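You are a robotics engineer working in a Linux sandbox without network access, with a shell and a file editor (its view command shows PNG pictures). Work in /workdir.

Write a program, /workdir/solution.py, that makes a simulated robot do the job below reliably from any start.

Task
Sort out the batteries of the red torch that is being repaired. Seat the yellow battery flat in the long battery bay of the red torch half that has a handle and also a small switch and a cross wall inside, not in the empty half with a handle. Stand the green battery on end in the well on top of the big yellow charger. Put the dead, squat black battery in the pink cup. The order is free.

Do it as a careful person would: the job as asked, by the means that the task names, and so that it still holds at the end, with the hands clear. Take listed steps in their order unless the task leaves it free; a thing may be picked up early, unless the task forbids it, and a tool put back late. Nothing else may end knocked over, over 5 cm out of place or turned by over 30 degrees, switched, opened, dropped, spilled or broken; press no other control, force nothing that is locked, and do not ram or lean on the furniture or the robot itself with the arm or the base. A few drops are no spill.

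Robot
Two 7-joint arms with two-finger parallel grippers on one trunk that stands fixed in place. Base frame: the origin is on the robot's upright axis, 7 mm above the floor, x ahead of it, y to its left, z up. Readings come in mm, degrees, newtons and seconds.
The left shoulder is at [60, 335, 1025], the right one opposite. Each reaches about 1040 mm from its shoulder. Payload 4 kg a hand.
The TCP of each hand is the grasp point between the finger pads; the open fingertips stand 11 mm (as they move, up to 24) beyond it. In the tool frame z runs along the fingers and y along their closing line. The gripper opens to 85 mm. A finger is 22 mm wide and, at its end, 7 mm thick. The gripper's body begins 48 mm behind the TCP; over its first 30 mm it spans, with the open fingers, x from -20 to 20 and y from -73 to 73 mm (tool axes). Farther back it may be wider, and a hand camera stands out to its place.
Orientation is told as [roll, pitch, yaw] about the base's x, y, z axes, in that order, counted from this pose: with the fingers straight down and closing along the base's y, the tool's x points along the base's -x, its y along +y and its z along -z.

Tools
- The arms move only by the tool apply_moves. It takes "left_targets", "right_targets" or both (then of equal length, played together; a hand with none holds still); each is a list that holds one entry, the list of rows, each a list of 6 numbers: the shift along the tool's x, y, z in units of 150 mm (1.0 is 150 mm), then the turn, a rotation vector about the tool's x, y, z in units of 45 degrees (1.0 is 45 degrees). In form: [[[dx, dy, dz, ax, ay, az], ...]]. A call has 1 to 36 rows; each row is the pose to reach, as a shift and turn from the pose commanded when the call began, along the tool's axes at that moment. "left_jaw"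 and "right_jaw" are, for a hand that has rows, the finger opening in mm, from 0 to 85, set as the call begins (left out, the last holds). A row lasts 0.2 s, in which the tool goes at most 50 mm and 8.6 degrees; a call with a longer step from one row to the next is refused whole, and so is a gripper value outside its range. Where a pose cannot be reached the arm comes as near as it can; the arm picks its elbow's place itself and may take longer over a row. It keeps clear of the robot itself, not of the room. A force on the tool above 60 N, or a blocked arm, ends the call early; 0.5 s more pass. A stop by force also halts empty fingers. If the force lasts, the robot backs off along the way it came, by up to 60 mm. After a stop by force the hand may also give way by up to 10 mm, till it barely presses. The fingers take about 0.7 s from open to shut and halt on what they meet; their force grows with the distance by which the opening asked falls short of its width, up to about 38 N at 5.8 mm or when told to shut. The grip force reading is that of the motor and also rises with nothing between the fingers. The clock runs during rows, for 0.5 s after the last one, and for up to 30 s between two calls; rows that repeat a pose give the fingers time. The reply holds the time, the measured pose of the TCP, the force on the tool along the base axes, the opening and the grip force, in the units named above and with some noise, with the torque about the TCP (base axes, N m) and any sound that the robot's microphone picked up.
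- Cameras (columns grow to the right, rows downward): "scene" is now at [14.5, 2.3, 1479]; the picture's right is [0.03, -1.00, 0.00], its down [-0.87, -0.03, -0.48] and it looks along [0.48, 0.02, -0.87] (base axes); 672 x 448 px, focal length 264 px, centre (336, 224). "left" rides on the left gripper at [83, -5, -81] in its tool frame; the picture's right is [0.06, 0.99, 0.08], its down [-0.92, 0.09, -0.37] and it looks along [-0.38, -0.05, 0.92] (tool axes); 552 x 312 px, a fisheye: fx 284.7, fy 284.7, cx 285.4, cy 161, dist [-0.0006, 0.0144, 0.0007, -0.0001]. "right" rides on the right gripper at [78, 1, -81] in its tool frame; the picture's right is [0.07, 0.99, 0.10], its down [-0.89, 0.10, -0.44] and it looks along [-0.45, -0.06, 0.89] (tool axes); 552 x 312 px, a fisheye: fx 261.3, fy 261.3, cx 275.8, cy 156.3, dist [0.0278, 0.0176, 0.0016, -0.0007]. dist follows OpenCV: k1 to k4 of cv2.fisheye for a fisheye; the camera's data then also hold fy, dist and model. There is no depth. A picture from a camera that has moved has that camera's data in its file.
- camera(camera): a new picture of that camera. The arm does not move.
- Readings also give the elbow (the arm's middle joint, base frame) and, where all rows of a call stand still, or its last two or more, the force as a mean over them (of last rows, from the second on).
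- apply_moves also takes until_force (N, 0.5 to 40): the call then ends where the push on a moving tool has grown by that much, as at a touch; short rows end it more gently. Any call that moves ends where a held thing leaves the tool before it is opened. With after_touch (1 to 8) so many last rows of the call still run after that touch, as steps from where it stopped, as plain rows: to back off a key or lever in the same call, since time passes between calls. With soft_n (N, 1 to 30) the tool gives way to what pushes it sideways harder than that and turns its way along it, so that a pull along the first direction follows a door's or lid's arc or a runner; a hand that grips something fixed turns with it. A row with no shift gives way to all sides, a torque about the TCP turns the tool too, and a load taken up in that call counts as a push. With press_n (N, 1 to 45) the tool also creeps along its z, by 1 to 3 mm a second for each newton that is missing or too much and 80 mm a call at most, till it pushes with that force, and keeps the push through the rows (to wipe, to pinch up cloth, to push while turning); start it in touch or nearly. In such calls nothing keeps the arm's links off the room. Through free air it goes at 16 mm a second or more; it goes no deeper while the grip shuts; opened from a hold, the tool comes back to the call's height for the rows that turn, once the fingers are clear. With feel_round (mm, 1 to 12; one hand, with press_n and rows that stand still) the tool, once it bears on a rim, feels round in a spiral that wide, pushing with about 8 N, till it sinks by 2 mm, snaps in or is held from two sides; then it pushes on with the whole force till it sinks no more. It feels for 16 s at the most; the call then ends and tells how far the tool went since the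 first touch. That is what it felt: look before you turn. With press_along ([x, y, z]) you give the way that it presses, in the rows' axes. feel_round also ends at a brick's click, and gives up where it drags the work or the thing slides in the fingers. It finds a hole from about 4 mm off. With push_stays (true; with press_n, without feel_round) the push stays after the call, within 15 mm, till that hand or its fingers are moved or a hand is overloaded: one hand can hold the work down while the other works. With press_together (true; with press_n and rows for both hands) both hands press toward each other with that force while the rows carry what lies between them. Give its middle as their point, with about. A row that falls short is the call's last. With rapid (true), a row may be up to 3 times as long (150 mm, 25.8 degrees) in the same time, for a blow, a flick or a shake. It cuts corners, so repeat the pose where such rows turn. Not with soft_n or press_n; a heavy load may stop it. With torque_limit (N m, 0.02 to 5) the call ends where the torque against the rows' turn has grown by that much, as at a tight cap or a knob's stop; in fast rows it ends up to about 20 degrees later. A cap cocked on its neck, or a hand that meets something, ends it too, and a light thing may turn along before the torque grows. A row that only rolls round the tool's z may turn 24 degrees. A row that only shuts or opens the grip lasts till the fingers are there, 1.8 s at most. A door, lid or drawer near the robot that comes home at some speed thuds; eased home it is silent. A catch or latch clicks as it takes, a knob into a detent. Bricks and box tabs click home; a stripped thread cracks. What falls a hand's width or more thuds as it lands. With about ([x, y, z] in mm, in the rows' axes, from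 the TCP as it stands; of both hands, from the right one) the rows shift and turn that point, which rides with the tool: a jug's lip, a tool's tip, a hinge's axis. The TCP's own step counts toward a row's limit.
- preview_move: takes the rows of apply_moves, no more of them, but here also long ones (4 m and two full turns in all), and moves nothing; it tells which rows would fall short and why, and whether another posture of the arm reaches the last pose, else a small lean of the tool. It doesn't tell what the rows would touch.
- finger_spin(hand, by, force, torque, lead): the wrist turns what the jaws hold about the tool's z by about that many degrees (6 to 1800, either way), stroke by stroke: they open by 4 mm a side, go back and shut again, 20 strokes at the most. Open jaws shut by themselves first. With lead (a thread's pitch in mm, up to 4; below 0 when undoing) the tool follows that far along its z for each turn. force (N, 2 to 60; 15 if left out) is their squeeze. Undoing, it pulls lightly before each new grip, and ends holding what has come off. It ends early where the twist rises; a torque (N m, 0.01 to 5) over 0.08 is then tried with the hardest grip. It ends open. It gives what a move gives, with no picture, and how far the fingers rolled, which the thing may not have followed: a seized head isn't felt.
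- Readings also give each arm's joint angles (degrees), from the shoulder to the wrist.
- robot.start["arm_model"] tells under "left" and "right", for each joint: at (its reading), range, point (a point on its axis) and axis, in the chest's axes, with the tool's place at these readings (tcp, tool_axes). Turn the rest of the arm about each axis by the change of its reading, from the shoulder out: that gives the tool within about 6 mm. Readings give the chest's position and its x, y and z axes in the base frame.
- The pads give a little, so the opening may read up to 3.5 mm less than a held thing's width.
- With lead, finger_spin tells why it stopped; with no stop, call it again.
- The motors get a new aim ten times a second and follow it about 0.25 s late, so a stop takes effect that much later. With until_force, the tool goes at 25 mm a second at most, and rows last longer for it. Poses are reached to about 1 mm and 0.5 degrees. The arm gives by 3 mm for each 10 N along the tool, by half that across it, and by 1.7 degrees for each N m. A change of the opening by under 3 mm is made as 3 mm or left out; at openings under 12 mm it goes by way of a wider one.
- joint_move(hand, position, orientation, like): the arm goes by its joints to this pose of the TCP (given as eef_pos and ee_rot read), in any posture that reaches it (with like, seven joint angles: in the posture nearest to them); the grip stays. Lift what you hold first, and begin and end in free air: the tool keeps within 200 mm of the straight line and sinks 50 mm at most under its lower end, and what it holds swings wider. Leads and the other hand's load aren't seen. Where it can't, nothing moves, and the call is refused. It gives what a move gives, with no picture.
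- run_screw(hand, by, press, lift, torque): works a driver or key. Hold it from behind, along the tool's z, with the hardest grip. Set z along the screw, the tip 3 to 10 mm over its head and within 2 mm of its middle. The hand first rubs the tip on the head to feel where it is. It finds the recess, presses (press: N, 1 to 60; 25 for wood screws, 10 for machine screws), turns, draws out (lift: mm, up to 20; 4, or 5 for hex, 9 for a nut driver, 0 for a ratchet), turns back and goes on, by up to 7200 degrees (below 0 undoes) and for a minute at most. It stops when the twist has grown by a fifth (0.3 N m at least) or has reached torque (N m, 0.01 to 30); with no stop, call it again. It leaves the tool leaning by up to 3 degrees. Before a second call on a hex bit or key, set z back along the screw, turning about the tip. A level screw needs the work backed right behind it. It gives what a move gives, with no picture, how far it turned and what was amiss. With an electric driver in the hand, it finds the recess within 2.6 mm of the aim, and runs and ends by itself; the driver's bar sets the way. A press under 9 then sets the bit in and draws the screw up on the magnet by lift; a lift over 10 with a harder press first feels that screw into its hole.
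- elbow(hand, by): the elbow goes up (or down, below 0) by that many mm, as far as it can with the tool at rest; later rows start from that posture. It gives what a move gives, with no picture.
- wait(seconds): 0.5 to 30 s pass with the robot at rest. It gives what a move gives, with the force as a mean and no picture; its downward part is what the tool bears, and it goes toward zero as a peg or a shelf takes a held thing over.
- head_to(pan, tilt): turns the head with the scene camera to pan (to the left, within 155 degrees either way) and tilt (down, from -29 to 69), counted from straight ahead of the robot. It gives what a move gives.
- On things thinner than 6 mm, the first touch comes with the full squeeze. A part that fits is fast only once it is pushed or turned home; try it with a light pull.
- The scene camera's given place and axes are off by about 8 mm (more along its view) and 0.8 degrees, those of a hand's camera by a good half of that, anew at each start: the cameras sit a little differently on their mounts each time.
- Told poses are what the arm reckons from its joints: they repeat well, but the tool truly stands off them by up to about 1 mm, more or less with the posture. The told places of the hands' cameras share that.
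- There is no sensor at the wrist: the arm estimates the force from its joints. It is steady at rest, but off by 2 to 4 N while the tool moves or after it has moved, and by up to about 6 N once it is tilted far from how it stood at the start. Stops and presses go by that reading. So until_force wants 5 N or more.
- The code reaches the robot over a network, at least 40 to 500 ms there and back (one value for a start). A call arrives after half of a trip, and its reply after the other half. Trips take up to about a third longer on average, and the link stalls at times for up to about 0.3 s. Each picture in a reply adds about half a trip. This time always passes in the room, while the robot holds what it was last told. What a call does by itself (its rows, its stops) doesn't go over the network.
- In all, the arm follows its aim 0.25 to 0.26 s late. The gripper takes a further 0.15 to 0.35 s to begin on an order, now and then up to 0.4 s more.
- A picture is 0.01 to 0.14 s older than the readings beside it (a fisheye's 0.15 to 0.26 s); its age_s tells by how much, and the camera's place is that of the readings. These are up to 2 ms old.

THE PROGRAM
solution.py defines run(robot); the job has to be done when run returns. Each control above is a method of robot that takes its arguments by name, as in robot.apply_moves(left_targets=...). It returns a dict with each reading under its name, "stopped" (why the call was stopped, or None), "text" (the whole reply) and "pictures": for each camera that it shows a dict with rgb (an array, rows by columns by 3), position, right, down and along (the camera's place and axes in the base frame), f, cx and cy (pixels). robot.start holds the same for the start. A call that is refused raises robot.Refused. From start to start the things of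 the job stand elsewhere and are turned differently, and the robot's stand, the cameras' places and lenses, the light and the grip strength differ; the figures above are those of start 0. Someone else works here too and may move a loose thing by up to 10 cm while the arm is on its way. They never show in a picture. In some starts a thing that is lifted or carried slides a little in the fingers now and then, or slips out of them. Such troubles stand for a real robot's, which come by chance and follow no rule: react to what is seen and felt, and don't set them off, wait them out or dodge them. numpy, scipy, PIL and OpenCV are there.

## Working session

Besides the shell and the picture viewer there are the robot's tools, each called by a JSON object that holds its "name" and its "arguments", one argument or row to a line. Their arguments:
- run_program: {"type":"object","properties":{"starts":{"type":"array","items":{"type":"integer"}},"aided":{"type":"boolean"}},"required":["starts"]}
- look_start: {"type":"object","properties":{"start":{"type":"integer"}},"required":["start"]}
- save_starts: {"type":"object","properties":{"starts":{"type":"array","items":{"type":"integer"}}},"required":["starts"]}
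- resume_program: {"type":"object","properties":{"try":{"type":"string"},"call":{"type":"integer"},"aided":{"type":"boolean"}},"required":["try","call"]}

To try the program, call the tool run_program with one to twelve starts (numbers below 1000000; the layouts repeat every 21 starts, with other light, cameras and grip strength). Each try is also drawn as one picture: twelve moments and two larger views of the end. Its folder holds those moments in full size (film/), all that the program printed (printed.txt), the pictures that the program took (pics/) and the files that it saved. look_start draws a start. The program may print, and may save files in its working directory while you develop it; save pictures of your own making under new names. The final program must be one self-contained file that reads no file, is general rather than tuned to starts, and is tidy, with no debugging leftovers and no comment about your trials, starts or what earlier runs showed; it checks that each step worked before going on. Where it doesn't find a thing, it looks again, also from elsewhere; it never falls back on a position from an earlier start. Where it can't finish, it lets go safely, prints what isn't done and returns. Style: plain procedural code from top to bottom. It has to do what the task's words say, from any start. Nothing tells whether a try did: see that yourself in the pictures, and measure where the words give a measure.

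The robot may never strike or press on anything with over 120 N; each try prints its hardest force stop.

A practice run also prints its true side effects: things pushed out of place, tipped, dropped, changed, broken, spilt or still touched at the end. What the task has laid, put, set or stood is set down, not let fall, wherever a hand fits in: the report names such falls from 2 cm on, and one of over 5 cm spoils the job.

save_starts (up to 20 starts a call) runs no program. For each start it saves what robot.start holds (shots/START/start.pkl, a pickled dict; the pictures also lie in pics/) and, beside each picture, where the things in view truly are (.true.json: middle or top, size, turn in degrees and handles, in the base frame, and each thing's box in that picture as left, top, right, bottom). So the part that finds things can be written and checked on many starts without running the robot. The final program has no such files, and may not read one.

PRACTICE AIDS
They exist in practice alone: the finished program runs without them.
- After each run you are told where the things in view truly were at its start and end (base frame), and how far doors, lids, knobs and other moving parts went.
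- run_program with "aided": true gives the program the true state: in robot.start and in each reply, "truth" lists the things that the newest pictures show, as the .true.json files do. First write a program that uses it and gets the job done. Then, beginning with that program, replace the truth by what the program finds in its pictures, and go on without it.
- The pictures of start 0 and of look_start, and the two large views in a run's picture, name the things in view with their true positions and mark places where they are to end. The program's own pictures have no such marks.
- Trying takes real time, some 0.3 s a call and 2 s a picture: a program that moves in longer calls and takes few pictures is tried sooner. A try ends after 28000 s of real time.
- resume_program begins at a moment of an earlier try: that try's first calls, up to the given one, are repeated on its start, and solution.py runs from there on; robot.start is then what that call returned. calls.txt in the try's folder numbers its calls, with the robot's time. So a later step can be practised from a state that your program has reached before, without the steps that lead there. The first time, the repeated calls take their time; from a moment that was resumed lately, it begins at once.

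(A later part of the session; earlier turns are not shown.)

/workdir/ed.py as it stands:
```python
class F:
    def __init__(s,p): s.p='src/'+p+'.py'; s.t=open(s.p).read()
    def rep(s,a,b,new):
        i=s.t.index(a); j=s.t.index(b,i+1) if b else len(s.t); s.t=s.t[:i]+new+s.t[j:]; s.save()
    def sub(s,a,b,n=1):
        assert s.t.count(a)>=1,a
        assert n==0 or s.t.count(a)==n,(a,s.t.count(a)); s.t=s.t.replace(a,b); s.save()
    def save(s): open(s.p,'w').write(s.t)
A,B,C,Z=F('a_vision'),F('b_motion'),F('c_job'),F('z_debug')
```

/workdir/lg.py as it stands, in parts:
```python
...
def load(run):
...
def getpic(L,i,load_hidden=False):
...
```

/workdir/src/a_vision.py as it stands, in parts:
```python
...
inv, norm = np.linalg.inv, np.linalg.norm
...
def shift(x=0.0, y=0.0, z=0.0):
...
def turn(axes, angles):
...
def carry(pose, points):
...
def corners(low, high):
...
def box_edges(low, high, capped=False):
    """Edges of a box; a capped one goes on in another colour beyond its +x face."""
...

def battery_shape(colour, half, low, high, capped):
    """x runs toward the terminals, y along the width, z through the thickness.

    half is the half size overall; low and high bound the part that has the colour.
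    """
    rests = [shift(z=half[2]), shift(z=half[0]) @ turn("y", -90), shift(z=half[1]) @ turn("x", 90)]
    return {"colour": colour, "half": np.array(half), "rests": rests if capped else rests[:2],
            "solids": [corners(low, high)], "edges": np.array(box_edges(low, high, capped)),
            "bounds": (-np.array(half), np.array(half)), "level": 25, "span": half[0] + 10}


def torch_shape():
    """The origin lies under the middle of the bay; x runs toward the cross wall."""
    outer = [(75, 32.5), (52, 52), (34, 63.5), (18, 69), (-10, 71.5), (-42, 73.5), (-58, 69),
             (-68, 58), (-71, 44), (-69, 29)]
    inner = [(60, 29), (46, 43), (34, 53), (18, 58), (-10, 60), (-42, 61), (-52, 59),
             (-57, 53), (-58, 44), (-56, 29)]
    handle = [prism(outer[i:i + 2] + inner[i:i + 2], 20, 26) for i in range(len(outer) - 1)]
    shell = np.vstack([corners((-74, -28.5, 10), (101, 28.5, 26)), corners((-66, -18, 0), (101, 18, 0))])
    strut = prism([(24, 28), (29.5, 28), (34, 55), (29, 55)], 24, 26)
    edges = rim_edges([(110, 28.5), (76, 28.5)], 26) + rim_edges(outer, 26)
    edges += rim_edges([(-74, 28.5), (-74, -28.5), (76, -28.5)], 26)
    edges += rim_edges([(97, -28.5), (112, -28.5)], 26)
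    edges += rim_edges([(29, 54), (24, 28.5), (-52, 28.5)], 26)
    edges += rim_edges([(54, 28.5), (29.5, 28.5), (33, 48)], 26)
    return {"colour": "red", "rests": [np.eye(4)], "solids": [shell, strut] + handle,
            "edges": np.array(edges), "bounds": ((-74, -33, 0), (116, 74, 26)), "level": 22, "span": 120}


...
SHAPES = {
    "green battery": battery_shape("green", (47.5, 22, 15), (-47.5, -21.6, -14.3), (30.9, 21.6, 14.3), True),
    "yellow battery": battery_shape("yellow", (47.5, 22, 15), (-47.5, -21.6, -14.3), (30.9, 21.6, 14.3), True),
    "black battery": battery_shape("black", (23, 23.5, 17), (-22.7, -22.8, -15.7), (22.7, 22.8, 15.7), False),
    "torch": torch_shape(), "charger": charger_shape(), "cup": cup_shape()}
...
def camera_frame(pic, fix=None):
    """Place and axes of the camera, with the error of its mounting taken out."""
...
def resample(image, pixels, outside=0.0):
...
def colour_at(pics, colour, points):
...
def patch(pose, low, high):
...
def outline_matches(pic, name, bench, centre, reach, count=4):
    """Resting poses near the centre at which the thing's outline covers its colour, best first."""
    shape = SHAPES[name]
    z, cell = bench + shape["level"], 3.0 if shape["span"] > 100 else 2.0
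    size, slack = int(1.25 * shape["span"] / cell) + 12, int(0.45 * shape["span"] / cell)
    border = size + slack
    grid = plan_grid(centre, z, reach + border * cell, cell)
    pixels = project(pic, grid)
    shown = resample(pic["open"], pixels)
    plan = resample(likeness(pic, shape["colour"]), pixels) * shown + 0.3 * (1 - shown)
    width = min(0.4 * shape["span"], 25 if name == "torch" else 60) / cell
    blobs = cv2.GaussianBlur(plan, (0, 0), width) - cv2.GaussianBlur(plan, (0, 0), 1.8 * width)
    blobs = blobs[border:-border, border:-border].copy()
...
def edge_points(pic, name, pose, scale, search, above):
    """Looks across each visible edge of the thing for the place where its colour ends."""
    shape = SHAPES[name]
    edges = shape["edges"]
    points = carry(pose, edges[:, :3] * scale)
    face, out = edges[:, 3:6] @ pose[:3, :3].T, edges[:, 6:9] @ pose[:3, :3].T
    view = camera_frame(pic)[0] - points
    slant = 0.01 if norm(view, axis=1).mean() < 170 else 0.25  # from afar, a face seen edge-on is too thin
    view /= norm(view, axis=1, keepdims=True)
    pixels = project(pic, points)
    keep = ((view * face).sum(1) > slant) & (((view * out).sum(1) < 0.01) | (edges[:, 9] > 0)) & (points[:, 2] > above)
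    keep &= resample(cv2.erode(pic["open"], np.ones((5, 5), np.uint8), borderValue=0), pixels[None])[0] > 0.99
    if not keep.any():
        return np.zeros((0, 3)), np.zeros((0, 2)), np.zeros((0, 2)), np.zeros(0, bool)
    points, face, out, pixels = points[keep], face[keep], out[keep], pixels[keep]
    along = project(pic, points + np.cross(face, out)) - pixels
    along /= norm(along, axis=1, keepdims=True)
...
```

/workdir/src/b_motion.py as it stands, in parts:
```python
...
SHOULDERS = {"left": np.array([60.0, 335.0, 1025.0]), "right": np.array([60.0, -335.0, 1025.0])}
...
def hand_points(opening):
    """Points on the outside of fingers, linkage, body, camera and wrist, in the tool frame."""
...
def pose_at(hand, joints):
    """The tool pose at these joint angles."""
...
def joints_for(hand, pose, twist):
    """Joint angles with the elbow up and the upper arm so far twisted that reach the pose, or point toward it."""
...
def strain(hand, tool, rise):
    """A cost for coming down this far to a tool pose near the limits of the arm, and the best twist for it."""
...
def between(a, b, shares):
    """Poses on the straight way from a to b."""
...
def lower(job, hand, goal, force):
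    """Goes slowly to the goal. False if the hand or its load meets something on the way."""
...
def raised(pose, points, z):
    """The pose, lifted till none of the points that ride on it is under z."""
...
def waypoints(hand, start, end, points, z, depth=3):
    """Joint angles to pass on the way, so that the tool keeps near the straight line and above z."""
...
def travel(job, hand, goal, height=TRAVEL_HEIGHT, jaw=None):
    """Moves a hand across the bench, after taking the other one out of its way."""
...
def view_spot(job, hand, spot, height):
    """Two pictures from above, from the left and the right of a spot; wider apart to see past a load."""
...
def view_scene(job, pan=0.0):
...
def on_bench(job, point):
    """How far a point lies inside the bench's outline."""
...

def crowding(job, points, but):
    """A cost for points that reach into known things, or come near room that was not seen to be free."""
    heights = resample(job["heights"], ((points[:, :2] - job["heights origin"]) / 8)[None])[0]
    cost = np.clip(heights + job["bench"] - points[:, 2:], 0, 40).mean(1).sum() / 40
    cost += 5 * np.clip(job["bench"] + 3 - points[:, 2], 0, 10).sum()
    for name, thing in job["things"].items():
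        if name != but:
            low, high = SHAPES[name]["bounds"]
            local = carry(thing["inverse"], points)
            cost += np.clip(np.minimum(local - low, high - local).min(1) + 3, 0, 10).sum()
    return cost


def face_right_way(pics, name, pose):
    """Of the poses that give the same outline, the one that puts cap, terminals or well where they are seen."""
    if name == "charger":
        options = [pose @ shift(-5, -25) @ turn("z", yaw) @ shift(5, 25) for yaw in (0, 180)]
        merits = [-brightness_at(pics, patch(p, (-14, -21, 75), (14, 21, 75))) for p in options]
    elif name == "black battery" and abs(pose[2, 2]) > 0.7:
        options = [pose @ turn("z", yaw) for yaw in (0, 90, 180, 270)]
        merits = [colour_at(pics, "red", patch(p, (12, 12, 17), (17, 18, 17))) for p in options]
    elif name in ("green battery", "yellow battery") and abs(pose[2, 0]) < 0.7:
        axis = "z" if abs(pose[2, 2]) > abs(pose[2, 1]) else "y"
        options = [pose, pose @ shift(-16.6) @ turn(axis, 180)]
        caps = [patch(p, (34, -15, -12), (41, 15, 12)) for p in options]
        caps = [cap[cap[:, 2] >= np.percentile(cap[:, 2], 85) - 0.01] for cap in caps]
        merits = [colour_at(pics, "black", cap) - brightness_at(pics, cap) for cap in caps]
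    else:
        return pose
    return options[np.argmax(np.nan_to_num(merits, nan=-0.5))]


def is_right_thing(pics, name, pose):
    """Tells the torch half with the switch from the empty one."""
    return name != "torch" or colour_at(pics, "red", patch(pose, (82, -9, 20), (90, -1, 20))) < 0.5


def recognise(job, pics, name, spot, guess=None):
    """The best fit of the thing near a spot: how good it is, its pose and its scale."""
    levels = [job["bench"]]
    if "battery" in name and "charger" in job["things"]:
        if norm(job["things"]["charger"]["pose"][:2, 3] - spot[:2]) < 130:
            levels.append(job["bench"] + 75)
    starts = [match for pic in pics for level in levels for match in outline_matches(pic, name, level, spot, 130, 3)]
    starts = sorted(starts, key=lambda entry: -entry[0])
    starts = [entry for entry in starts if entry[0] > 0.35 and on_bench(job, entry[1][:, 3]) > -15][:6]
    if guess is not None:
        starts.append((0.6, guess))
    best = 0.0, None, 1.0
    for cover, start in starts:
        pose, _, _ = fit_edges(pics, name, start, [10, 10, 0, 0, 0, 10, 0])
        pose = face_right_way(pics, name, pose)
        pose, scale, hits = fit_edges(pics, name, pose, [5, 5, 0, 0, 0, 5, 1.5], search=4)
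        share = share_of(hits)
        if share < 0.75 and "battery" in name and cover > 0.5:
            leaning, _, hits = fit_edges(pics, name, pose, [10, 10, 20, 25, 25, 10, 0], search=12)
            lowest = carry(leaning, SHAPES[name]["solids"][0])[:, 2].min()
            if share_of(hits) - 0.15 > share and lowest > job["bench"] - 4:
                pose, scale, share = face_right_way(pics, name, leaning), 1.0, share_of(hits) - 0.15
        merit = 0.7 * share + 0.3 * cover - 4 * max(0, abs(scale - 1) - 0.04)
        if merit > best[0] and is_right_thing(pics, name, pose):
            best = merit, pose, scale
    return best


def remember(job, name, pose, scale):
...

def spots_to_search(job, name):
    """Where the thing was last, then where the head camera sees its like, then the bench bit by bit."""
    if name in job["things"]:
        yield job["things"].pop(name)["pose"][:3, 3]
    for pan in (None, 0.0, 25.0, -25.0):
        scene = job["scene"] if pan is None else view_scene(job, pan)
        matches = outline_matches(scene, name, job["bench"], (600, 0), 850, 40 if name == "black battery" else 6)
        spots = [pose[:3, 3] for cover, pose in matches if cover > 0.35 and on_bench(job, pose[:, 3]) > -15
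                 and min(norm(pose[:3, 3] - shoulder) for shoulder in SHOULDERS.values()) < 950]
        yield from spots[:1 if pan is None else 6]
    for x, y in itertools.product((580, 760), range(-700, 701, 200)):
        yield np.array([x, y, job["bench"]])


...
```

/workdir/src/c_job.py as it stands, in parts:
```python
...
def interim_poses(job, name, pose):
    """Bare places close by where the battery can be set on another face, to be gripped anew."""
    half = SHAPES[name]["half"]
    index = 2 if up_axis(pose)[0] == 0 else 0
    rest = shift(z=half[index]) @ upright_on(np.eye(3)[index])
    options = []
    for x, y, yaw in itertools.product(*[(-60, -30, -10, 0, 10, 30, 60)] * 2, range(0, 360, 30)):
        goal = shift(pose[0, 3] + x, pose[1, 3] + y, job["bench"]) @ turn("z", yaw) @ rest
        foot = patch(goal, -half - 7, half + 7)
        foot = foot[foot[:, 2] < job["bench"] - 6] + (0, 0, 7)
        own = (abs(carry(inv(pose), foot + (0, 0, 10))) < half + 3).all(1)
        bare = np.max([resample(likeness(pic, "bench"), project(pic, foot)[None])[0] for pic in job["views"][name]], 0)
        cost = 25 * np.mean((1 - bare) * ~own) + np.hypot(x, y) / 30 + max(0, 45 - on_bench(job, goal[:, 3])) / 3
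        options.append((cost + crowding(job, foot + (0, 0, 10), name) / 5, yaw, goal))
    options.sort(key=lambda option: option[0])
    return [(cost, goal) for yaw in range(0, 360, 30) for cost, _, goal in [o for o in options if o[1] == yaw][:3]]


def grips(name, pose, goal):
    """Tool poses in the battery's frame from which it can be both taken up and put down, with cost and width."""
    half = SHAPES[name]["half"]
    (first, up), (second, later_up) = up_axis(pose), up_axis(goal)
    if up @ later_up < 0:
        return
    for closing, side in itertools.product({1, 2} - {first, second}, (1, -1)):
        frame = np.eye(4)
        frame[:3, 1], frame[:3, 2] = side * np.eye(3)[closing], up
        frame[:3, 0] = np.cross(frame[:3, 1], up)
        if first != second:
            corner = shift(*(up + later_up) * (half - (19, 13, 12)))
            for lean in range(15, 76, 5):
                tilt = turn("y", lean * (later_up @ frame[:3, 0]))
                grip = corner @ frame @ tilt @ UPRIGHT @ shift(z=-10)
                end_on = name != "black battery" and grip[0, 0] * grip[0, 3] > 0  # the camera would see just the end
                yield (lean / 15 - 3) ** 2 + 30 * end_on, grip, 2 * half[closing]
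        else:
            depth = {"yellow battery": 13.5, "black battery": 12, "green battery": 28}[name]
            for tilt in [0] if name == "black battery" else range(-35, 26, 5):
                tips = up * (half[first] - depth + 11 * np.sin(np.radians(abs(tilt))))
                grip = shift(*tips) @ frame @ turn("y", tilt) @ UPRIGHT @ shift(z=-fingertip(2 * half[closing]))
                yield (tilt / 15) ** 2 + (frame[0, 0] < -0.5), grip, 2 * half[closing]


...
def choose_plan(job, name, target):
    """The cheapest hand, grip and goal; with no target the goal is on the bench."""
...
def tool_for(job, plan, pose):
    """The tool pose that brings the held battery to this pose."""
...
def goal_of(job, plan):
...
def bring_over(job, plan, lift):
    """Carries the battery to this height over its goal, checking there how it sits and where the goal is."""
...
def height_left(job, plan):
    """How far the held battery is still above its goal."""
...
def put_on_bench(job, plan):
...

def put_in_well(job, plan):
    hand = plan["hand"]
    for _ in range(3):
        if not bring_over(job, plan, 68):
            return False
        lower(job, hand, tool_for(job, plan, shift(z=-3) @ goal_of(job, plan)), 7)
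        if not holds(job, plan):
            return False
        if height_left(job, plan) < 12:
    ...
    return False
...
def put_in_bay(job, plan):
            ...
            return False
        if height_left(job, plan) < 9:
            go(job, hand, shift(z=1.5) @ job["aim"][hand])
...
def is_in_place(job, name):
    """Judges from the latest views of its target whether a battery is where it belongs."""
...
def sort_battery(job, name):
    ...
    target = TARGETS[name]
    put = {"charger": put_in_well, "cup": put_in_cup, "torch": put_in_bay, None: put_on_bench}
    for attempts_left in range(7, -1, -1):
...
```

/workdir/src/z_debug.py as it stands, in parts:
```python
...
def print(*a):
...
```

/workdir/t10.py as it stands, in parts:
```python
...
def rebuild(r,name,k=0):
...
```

View /workdir/v/a.png

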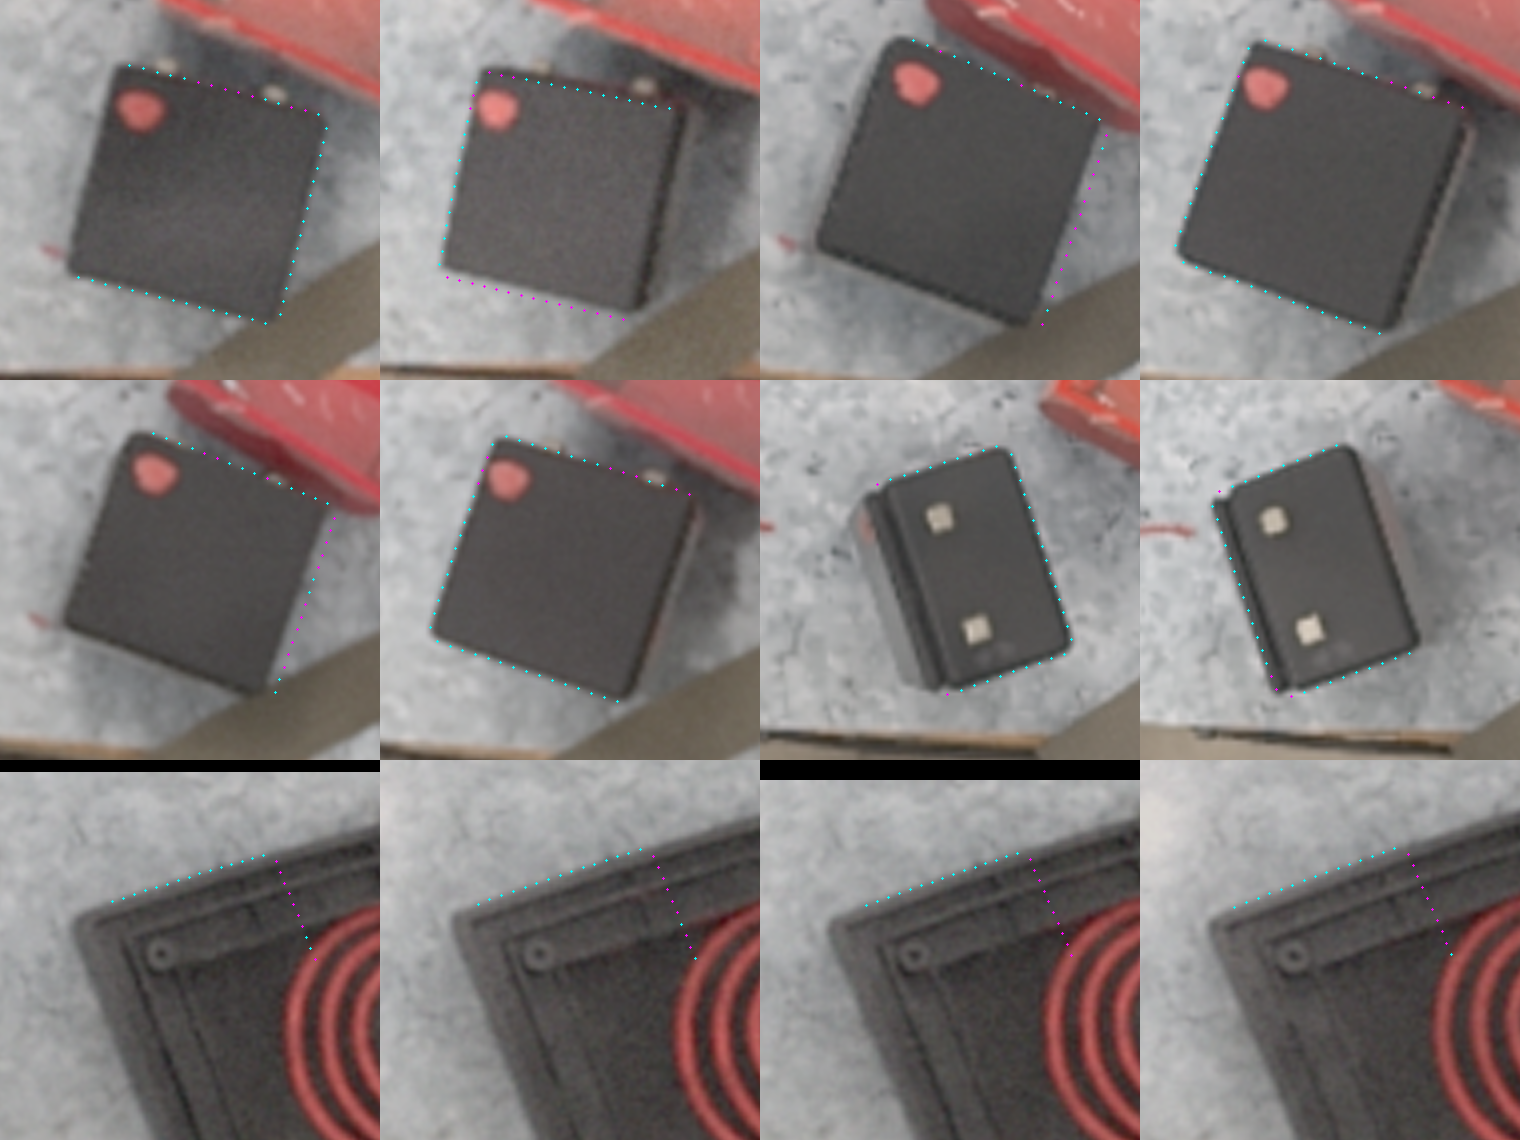

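```bash
cd /workdir && cat > /tmp/e.py <<'EOF'
from ed import *
A.rep('def battery_shape(','def torch_shape','''def battery_shape(colour, half, low, high, capped):
    """x runs toward the terminals, y along the width, z through the thickness.

    half is the half size overall; low and high bound the part that has the colour.
    """
    rests = [shift(z=half[2]), shift(z=half[0]) @ turn("y", -90), shift(z=half[1]) @ turn("x", 90)]
    shape = {"colour": colour, "half": np.array(half), "rests": rests if capped else rests[:2],
             "solids": [corners(low, high)], "edges": np.array(box_edges(low, high, capped)),
             "bounds": (-np.array(half), np.array(half)), "level": 25, "span": half[0] + 10}
    if capped:
        shape["cap"] = {"colour": "black", "edges": np.array(box_edges((high[0], *low[1:]), (44, *high[1:])))}
    return shape


''')
A.sub('''    shape = SHAPES[name]
    edges = shape["edges"]
''','''    shape, sight = SHAPES[name], camera_frame(pic)[0] - pose[:3, 3]
    if "cap" in shape and sight @ pose[:3, 0] > 0.9 * norm(sight):  # from that end, little but the cap shows
        shape = shape["cap"]
    slant = 0.01 if norm(sight) < 160 else 0.25  # from afar, a face seen edge-on is too thin to tell
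    edges = shape["edges"]
''')
A.sub('''    slant = 0.01 if norm(view, axis=1).mean() < 170 else 0.25  # from afar, a face seen edge-on is too thin
''','')
B.rep('def is_right_thing(','    starts = [match for pic','''def is_right_thing(job, pics, name, pose):
    """Tells the torch half with the switch from the empty one, and other batteries from parts of the charger."""
    if name == "torch":
        return colour_at(pics, "red", patch(pose, (82, -9, 20), (90, -1, 20))) < 0.5
    if name in ("yellow battery", "black battery") and "charger" in job["things"]:
        return depth_in(job, "charger", pose[None, :3, 3])[0] < 0
    return True


def recognise(job, pics, name, spot, guess=None):
    """The best fit of the thing near a spot: how good it is, its pose and its scale."""
    levels = [job["bench"]]
    if name == "green battery" and norm(job["things"]["charger"]["pose"][:2, 3] - spot[:2]) < 130:
        levels.append(job["bench"] + 75)
''')
B.sub('is_right_thing(pics, name, pose):\n            best','is_right_thing(job, pics, name, pose):\n            best')
B.rep('def crowding(','def face_right_way','''def depth_in(job, name, points):
    """How far each point lies inside the box round a known thing."""
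    low, high = SHAPES[name]["bounds"]
    local = carry(job["things"][name]["inverse"], points)
    return np.minimum(local - low, high - local).min(1)


def crowding(job, points, but):
    """A cost for points that reach into known things, or come near room that was not seen to be free."""
    heights = resample(job["heights"], ((points[:, :2] - job["heights origin"]) / 8)[None])[0]
    cost = np.clip(heights + job["bench"] - points[:, 2:], 0, 40).mean(1).sum() / 40
    cost += 5 * np.clip(job["bench"] + 3 - points[:, 2], 0, 10).sum()
    return cost + sum(np.clip(depth_in(job, name, points) + 3, 0, 10).sum() for name in job["things"] if name != but)


''')
B.rep('def spots_to_search(',None,'''def spots_to_search(job, name, last):
    """Where the thing was last, then where the head camera sees its like, then the bench bit by bit."""
    def nearest_first(spots):
        spots = [spot for spot in spots if on_bench(job, spot) > -15
                 and min(norm((spot - shoulder)[:2]) for shoulder in SHOULDERS.values()) < 830]
        return spots if last is None else sorted(spots, key=lambda spot: norm(spot - last[:3, 3]))

    if last is not None:
        yield last[:3, 3]
    for pan in (None, 0.0, 25.0, -25.0):
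        scene = job["scene"] if pan is None else view_scene(job, pan)
        matches = outline_matches(scene, name, job["bench"], (600, 0), 850, 40 if name == "black battery" else 6)
        yield from nearest_first(pose[:3, 3] for cover, pose in matches if cover > 0.35)[:1 if pan is None else 6]
    yield from nearest_first(np.array([x, y, job["bench"]]) for x in (600, 760) for y in range(-700, 701, 200))


def locate(job, name):
    """Finds a thing and measures its pose from close by. False if it is nowhere to be seen."""
    last = job["things"].pop(name, {}).get("pose")
    height = 310 if name in ("charger", "cup") else 265
    searched, needed = [], 0.6
    for spot in spots_to_search(job, name, last):
        if any(norm(spot[:2] - old[:2]) < 50 for old in searched):
            continue
        for _ in range(2):
            searched.append(spot)
            hand = next(iter(job["held"]), "left" if spot[1] > 0 else "right")
            pics = view_spot(job, hand, spot, height)
            merit, pose, scale = recognise(job, pics, name, spot, last)
            if merit < 0.3:
                break
            if merit > needed and norm(pose[:2, 3] - spot[:2]) < 70:
                remember(job, name, pose, scale)
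                job["views"][name] = pics
                return True
            spot = pose[:3, 3]
        needed = 0.67 if name == "black battery" else 0.6  # many other things are black
    return False
''')
C.sub('''    for x, y, yaw in itertools.product(*[(-60, -30, -10, 0, 10, 30, 60)] * 2, range(0, 360, 30)):''',
 '''    for x, y, yaw in itertools.product(*[range(-75, 76, 15)] * 2, range(0, 360, 30)):''')
C.sub('''np.hypot(x, y) / 30 + max(0, 45 - on_bench(job, goal[:, 3])) / 3''','''np.hypot(x, y) / 50 + max(0, 110 - on_bench(job, goal[:, 3])) / 6''')
C.sub('''"""Bare places close by where the battery can be set on another face, to be gripped anew."""''','''"""Bare places close by, away from the bench's edge, where the battery can be set on another face."""''')
C.sub('''"yellow battery": 13.5, "black battery": 12,''','''"yellow battery": 19, "black battery": 13,''')
C.sub('''    for _ in range(3):
        if not bring_over(job, plan, 68):
            return False
        lower(job, hand, tool_for(job, plan, shift(z=-3) @ goal_of(job, plan)), 7)
''','''    for offset in (0, 3.5, -3.5):
        aside = dict(plan, goal=shift(offset) @ plan["goal"])
        if not bring_over(job, aside, 68):
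            return False
        lower(job, hand, tool_for(job, plan, shift(z=-3) @ goal_of(job, aside)), 7)
''')
C.sub('if height_left(job, plan) < 9:','if height_left(job, plan) < 13:')
EOF
PYTHONPATH=. python3 /tmp/e.py; cat > t11.py <<'EOF'
exec(open('lg.py').read())
for r,ids in (('15:11',(23,24)),('14:9',(30,31)),('14:9',(35,36)),('14:6',(23,24)),('14:7',(23,24)),('15:11',(17,18)),('15:17',(17,18)),('15:16',(19,20))):
    L=load(r);J=L['job'];c=[c for c in L['calls'] if tuple(c[1])==ids][0];remember(J,'charger',c[4][1],1);J['views']={'charger':[getpic(L,i) for i in ids]};t=time.time()
    print(r,is_in_place(J,'green battery'),J['things'].get('green battery',{'pose':np.eye(4)})['pose'][:3,3],time.time()-t)
EOF
python3 t11.py; python3 t10.py "black battery" 15:16 15:14 15:17 15:19 14:7 15:11
```

```text
15:11 True [706.97 466.54 842.24] 0.029422760009765625
14:9 True [653.19 530.34 840.72] 0.05952906608581543
14:9 True [653.25 530.41 841.07] 0.05744504928588867
14:6 True [665.52 568.6  835.16] 0.05824422836303711
14:7 True [642.47 526.12 836.14] 0.02038741111755371
15:11 False [0. 0. 0.] 0.11023116111755371
15:17 False [601.45 636.42 842.13] 0.12291836738586426
15:16 False [596.21 632.48 837.85] 0.21379542350769043
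15:16 1.8s 14.6 right lean 25/65 wrist dir -4/150 d[45. 60.] crowd 3.2 1.3 strain [array([1.6, 0. ]), array([2.1, 0. ])] [  41   61    0  101   99   60 -161]
15:14 1.8s 14.5 right lean 35/55 wrist dir -6/150 d[60. 60.] crowd 6.8 0.5 strain [array([0.2, 0. ]), array([1.8, 0. ])] [  47   54    0  107   89   53 -158]
15:19 1.8s 13.4 right lean 30/60 wrist dir -6/150 d[45. 60.] crowd 5.1 1.0 strain [array([3.1, 0. ]), array([1.5, 0. ])] [  46   60    0   97   90   57 -154]
15:17 1.8s 17.4 right lean 30/60 wrist dir -9/180 d[60. 75.] crowd 5.0 0.5 strain [array([0.1, 0. ]), array([  4.8, -40. ])] [   2   64  -40  128  145   83 -150]
14:7 1.7s 19.7 right lean 30/60 wrist dir -10/150 d[45. 60.] crowd 8.1 0.6 strain [array([1.9, 0. ]), array([  2.5, -20. ])] [  21   59  -20  111  111   71 -161]
15:11 1.7s 11.7 right lean 30/60 wrist dir -12/150 d[60. 60.] crowd 4.1 1.0 strain [array([0.1, 0. ]), array([  2.6, -20. ])] [  28   58  -20  112  105   72 -163]
```

View /workdir/v/a.png

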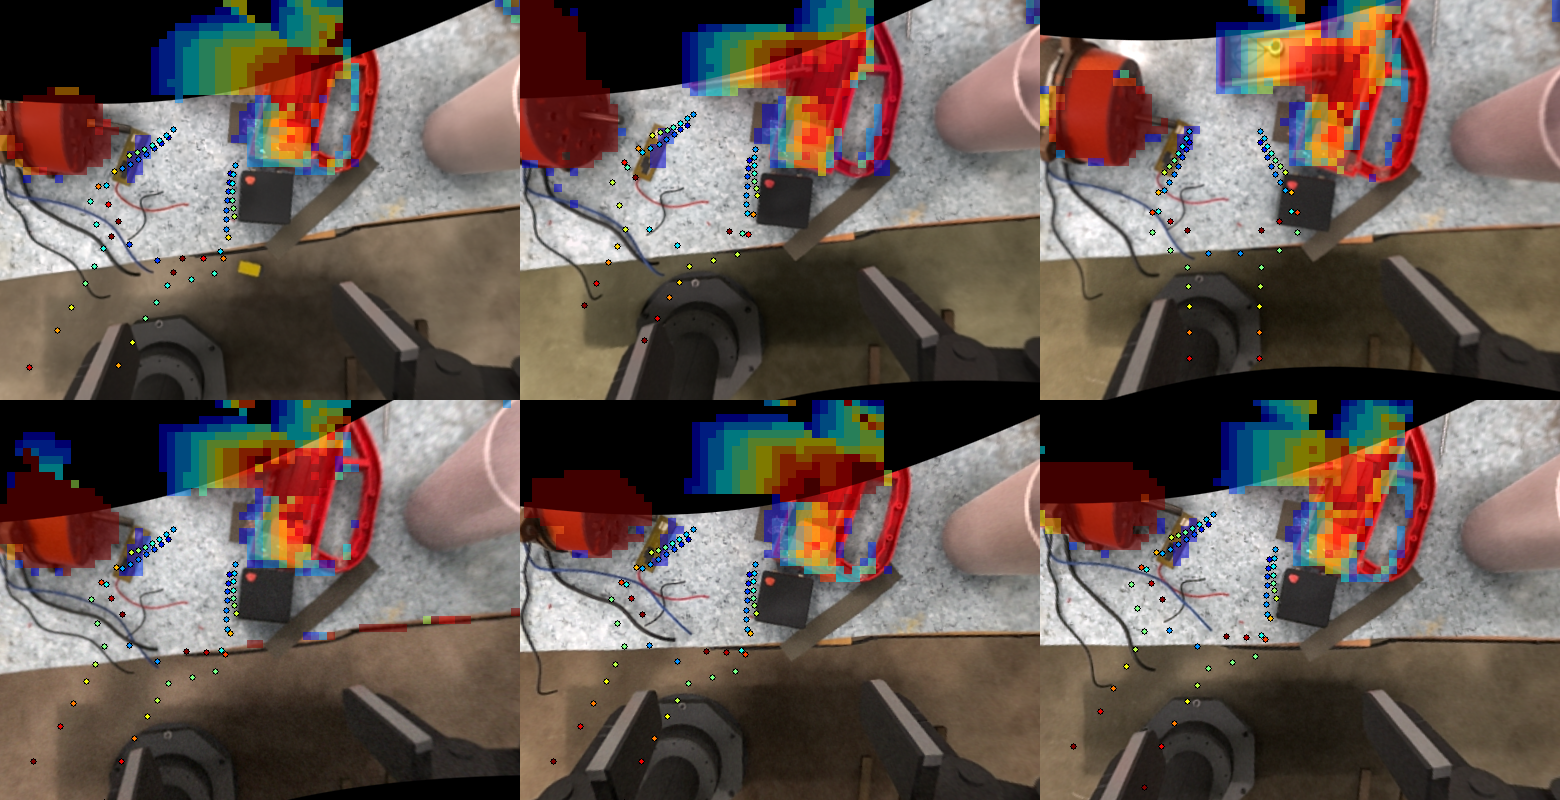

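```bash
cd /workdir && cat > t15.py <<'EOF'
sys_argv=None
import sys
args=sys.argv[1:];sys.argv=['x','black battery']
exec(open('t10.py').read())
def path(hand,a,b,points,z):
    first,last=raised(a,points,z),raised(b,points,z)
    s=joints_for(hand,first,strain(hand,a,50)[1]);e=joints_for(hand,last,strain(hand,b,last[2,3]-b[2,3])[1])
    W=[s]+waypoints(hand,s,e,points,z)+[e]
    return [pose_at(hand,j) for u,v in zip(W,W[1:]) for j in np.linspace(u,v,10)],W
def two(r):
    L,J=rebuild(r,name);p=choose_plan(J,name,None);pose=J['things'][name]['pose']
    P=np.vstack([hand_points(47),carry(inv(p['grip']),corners(*SHAPES[name]['bounds']))])
    T,W=path(p['hand'],pose@p['grip'],shift(z=25)@p['goal']@p['grip'],P,J['bench']+50)
    m=[t for e in L['pics'] for t in e['truth'] or [] if t['name']=='fan motor'][0]
    M=inv(shift(*m['centre'])@turn('z',m['yaw']));h=np.array(m['size'])/2
    cl=[norm(np.maximum(abs(carry(M@t,P))-h,0),axis=1).min() for t in T]
    edge=[on_bench(J,(t@inv(p['grip']))[:,3]) for t in T]
    return f"{r} cost {p['cost']:.0f} d{(p['goal']-pose)[:2,3]} motor {m['size']} clear {min(cl):.0f} edge {edge[0]:.0f} {min(edge):.0f} {edge[-1]:.0f} zmax {max((t@inv(p['grip']))[2,3] for t in T)-J['bench']:.0f} n{len(W)} {W[-1].astype(int)}"
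with Pool(2) as P: print('\n'.join(P.map(two,args)))
EOF
python3 t15.py 14:1 14:4 14:5 14:6 14:7 14:8 14:9 14:10 15:11 15:12 15:13 15:14 15:15 15:16 15:17 15:18 15:19 13:2 13:3
```

```text
14:1 cost 15 d[45. 60.] motor [107.0, 97.0, 97.0] clear 3 edge 48 48 101 zmax 101 n4 [  48   52    0   99   84   58 -147]
14:4 cost 17 d[75. 75.] motor [107.0, 97.0, 97.0] clear 0 edge 31 31 113 zmax 87 n6 [   6   60  -40  118  142   77 -145]
14:5 cost 14 d[60. 75.] motor [107.0, 97.0, 97.0] clear 0 edge 44 44 111 zmax 88 n6 [   7   56  -40  122  136   73 -146]
14:6 cost 15 d[75. 45.] motor [107.0, 97.0, 97.0] clear 1 edge 34 33 108 zmax 89 n5 [  18   51  -20  115  110   68 -157]
14:7 cost 20 d[45. 60.] motor [107.0, 97.0, 97.0] clear 0 edge 41 41 86 zmax 89 n5 [  22   52  -20  112  107   68 -156]
14:8 cost 11 d[60. 60.] motor [107.0, 97.0, 97.0] clear 0 edge 48 45 102 zmax 89 n5 [  21   49  -20  120  109   69 -162]
14:9 cost 8 d[45. 60.] motor [107.0, 97.0, 97.0] clear 0 edge 62 61 114 zmax 87 n5 [  47   51    0  105   88   57 -153]
14:10 cost 12 d[45. 60.] motor [107.0, 97.0, 97.0] clear 0 edge 58 56 110 zmax 87 n5 [  48   49    0  114   92   57 -161]
15:11 cost 12 d[60. 60.] motor [107.0, 97.0, 97.0] clear 0 edge 46 44 105 zmax 89 n5 [  42   49    0  113   97   56 -160]
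15:12 cost 13 d[45. 60.] motor [107.0, 97.0, 97.0] clear 0 edge 55 55 107 zmax 89 n5 [  44   54    0  103   94   61 -155]
15:13 cost 12 d[60. 60.] motor [107.0, 97.0, 97.0] clear 0 edge 61 56 117 zmax 95 n5 [ 71  56  40 131 114  29 164]
15:14 cost 15 d[60. 60.] motor [107.0, 97.0, 97.0] clear 12 edge 33 32 99 zmax 87 n5 [  47   48    0  108   85   53 -151]
15:15 cost 18 d[60. 60.] motor [107.0, 97.0, 97.0] clear 0 edge 45 45 111 zmax 90 n5 [  24   57  -20  105  108   74 -155]
15:16 cost 15 d[45. 60.] motor [107.0, 97.0, 97.0] clear 0 edge 54 53 105 zmax 90 n5 [  41   55    0  103   96   60 -156]
15:17 cost 17 d[60. 75.] motor [107.0, 97.0, 97.0] clear 0 edge 22 22 87 zmax 89 n6 [   3   54  -40  130  140   76 -150]
15:18 cost 21 d[60. 75.] motor [107.0, 97.0, 97.0] clear 0 edge 38 38 107 zmax 97 n6 [  24   53  -20  117  136   67 -159]
15:19 cost 13 d[45. 60.] motor [107.0, 97.0, 97.0] clear 0 edge 67 67 118 zmax 88 n5 [  46   53    0   99   86   57 -148]
13:2 cost 14 d[75. 45.] motor [107.0, 97.0, 97.0] clear 2 edge 35 33 105 zmax 88 n5 [ 22  35   0 128 110  36  22]
13:3 cost 9 d[45. 60.] motor [107.0, 97.0, 97.0] clear 7 edge 62 61 112 zmax 98 n4 [  51   50    0  105   84   59 -152]
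```

```bash
cd /workdir && cat > /tmp/e.py <<'EOF'
from ed import *
C.sub('max(0, 110 - on_bench(job, goal[:, 3])) / 6','max(0, 100 - on_bench(job, goal[:, 3])) / 8')
C.sub('''def put_in_well(''','''def turn_over(job, plan):
    """Sets the battery down on another face, by way of the upright, so that the wrist does not sweep round."""
    halfway = between(job["aim"][plan["hand"]], tool_for(job, plan, plan["goal"]), [0.6])[0]
    return travel(job, plan["hand"], shift(z=65) @ halfway, plan["height"]) and put_on_bench(job, plan)


def put_in_well(''')
C.sub('None: put_on_bench}','None: turn_over}')
EOF
PYTHONPATH=. python3 /tmp/e.py
python3 - <<'EOF'
t=open('/workdir/t15.py').read()
t=t.replace("""    T,W=path(p['hand'],pose@p['grip'],shift(z=25)@p['goal']@p['grip'],P,J['bench']+50)
""","""    mid=shift(z=65)@between(pose@p['grip'],p['goal']@p['grip'],[.6])[0]
    T0,W0=path(p['hand'],pose@p['grip'],mid,P,J['bench']+50)
    T,W=path(p['hand'],mid,shift(z=25)@p['goal']@p['grip'],P,J['bench']+50);T=T0+T
""").replace("motor {m['size']} ","").replace("n{len(W)}","n{len(W0)},{len(W)} {W[0].astype(int)}")
open('/workdir/t15.py','w').write(t)
EOF
python3 t15.py 14:1 14:4 14:5 14:6 14:7 14:8 14:9 14:10 15:11 15:12 15:13 15:14 15:15 15:16 15:17 15:18 15:19 13:2 13:3
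```

```text
14:1 cost 14 d[45. 60.] clear 3 edge 48 48 101 zmax 82 n3,3 [ 32  39   0  91  33  42 -74] [  48   52    0   99   84   58 -147]
14:4 cost 15 d[60. 75.] clear 24 edge 31 31 98 zmax 84 n4,5 [ 10  37 -20 102  61  26 -79] [   7   60  -40  121  141   80 -147]
14:5 cost 13 d[45. 60.] clear 6 edge 44 44 95 zmax 82 n3,3 [ 28  39   0  93  34  39 -73] [  46   52    0  102   88   57 -150]
14:6 cost 13 d[60. 60.] clear 10 edge 34 34 92 zmax 83 n3,4 [ 17  35   0 102  37  30 -70] [  21   51  -20  115  108   69 -159]
14:7 cost 17 d[45. 60.] clear 17 edge 41 41 86 zmax 83 n3,4 [ 18  37   0  98  35  32 -67] [  22   52  -20  112  107   68 -156]
14:8 cost 10 d[60. 60.] clear 16 edge 48 48 102 zmax 84 n3,4 [ 15  31   0 108  38  26 -71] [  21   49  -20  120  109   69 -162]
14:9 cost 8 d[30. 75.] clear 15 edge 62 62 101 zmax 82 n3,3 [ 30  37   0  97  35  38 -77] [  49   51    0  105   86   58 -153]
14:10 cost 12 d[30. 75.] clear 11 edge 58 58 97 zmax 82 n3,3 [ 30  33   0 106  39  34 -82] [  50   49    0  113   89   58 -161]
15:11 cost 11 d[60. 60.] clear 6 edge 46 46 105 zmax 82 n3,3 [ 23  34   0 103  37  33 -75] [  42   49    0  113   97   56 -160]
15:12 cost 12 d[45. 60.] clear 6 edge 55 55 107 zmax 82 n3,3 [ 27  38   0  96  43  36 -80] [  44   54    0  103   94   61 -155]
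15:13 cost 11 d[45. 60.] clear 26 edge 61 61 102 zmax 85 n3,3 [ 12  28   0 109  12  36 133] [ 36  36   0 130  99  41  18]
15:14 cost 13 d[60. 60.] clear 19 edge 33 33 99 zmax 81 n3,3 [ 28  36   0  98  27  39 -69] [  47   48    0  108   85   53 -151]
15:15 cost 15 d[45. 60.] clear 6 edge 45 45 96 zmax 83 n4,4 [ 22  39   0  99  47  31 -81] [  25   57  -20  108  108   74 -157]
15:16 cost 14 d[45. 60.] clear 5 edge 54 54 105 zmax 82 n3,3 [ 25  39   0  94  43  35 -78] [  41   55    0  103   96   60 -156]
15:17 cost 15 d[60. 75.] clear 21 edge 22 22 87 zmax 85 n3,5 [  5  33 -20 107  48  25 -65] [   3   54  -40  130  140   76 -150]
15:18 cost 19 d[45. 60.] clear 3 edge 38 38 90 zmax 82 n3,3 [ 33  41   0  90  41  41 -81] [  48   56    0   95   87   62 -149]
15:19 cost 13 d[30. 60.] clear 20 edge 67 67 104 zmax 82 n3,3 [ 32  40   0  95  44  38 -86] [  49   56    0  101   89   62 -155]
13:2 cost 13 d[60. 60.] clear 17 edge 35 35 88 zmax 84 n3,3 [ -9  30 -20 105  25  41 128] [ 25  34   0 129 108  37  21]
13:3 cost 8 d[30. 60.] clear 20 edge 62 62 97 zmax 82 n3,3 [ 34  35   0  99  36  39 -81] [  53   50    0  107   83   59 -153]
```

```bash
cd /workdir && python3 - <<'EOF'
t=open('/workdir/t15.py').read()
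t=t.replace("cl=[norm(np.maximum(abs(carry(M@t,P))-h,0),axis=1).min() for t in T]","D=np.array([(lambda q:np.hypot(np.maximum(abs(q[:,0])-h[0],0),np.maximum(np.hypot(q[:,1],q[:,2])-h[1],0)))(carry(M@t,P)) for t in T+[p['goal']@p['grip']]]);cl=D.min(1);k=cl.argmin()")
t=t.replace("{min(cl):.0f} edge","{min(cl):.0f} at {k}/{len(T0)}/{len(T)} pt {P[D[k].argmin()].astype(int)} end {cl[-1]:.0f} yaw {m['yaw']} edge").replace(" n{len(W0)},{len(W)} {W[0].astype(int)} {W[-1].astype(int)}","")
open('/workdir/t15.py','w').write(t)
EOF
python3 t15.py 14:1 14:5 14:6 15:11 15:12 15:15 15:16 15:18
```

```text
14:1 cost 14 d[45. 60.] clear 3 at 40/20/40 pt [-19 -63 -55] end 3 yaw -96.0 edge 48 48 101 zmax 82
14:5 cost 13 d[45. 60.] clear 6 at 40/20/40 pt [-19 -63 -55] end 6 yaw -98.0 edge 44 44 95 zmax 82
14:6 cost 13 d[60. 60.] clear 10 at 50/20/50 pt [-19 -63 -55] end 10 yaw -106.0 edge 34 34 92 zmax 83
15:11 cost 11 d[60. 60.] clear 7 at 40/20/40 pt [-19 -63 -55] end 7 yaw -104.0 edge 46 46 105 zmax 82
15:12 cost 12 d[45. 60.] clear 6 at 40/20/40 pt [-19 -63 -55] end 6 yaw -97.0 edge 55 55 107 zmax 82
15:15 cost 15 d[45. 60.] clear 7 at 60/30/60 pt [-19 -63 -55] end 7 yaw -98.0 edge 45 45 96 zmax 83
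15:16 cost 14 d[45. 60.] clear 5 at 40/20/40 pt [-19 -63 -55] end 5 yaw -96.0 edge 54 54 105 zmax 82
15:18 cost 19 d[45. 60.] clear 4 at 40/20/40 pt [-19 -63 -55] end 4 yaw -97.0 edge 38 38 90 zmax 82
```

```bash
cd /workdir && sed -i 's/max(0, 100 - on_bench(job, goal\[:, 3\])) \/ 8/max(0, 85 - on_bench(job, goal[:, 3])) \/ 7/' src/c_job.py && python3 - <<'EOF'
t=open('/workdir/t15.py').read()
t=t.replace("    edge=[","""    G=np.vstack([carry(t,np.vstack([P,hand_points(61)])) for t in T+[p['goal']@p['grip']]]);X={t['name']:t for e in L['pics'][:40] for t in e['truth'] or [] if 'size' in t and 'centre' in t}
    near={n:int(norm(np.maximum(abs(carry(inv(shift(*x['centre'])@turn('z',x['yaw'])),G))-np.array(x['size'])/2,0),axis=1).min()) for n,x in X.items() if 'battery' not in n}
    return f"{r} cost {p['cost']:.0f} d{(p['goal']-pose)[:2,3]} e{on_bench(J,p['goal'][:,3]):.0f} {W[-1].astype(int)} "+str({n[-10:]:d for n,d in near.items() if d<12})
    edge=[""")
open('/workdir/t15.py','w').write(t)
EOF
python3 t15.py 14:1 14:4 14:5 14:6 15:11 15:12 15:15 15:16 15:17 15:18
```

```text
14:1 cost 12 d[30. 60.] e86 [  50   51    0  101   83   59 -149] {'orch cover': 11, 'fan motor': 8}
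14:4 cost 12 d[45. 60.] e82 [  46   55    0  100   91   61 -153] {'orch cover': 8, 'fan motor': 5}
14:5 cost 12 d[45. 60.] e95 [  46   52    0  102   88   57 -150] {'orch cover': 6, 'fan motor': 1}
14:6 cost 12 d[60. 60.] e92 [  21   51  -20  115  108   69 -159] {'orch cover': 7, 'fan motor': 6, 'ging board': 11}
15:11 cost 10 d[45. 60.] e90 [  43   48    0  115   97   56 -162] {'orch cover': 10, 'fan motor': 8}
15:12 cost 12 d[30. 60.] e93 [  45   53    0  106   94   61 -157] {'orch cover': 9, 'fan motor': 9}
15:15 cost 15 d[45. 60.] e96 [  25   57  -20  108  108   74 -157] {'orch cover': 8, 'fan motor': 3}
15:16 cost 12 d[30. 60.] e90 [  43   54    0  105   96   60 -157] {'orch cover': 8, 'fan motor': 10}
15:17 cost 14 d[60. 75.] e87 [   3   54  -40  130  140   76 -150] {'orch cover': 7}
15:18 cost 18 d[45. 60.] e90 [  48   56    0   95   87   62 -149] {'orch cover': 6, 'fan motor': 0}
```

```bash
cd /workdir && bash mk.sh dbg && cat mk.sh && awk 'length>120 {print FILENAME": "FNR}' src/[abc]*.py
```

```text
cat src/a_vision.py src/b_motion.py src/c_job.py > solution.py
[ "$1" = dbg ] && cat src/z_debug.py >> solution.py
[ -n "$2" ] && cat $2 >> solution.py
python3 -c "exec(open('solution.py').read())"
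```

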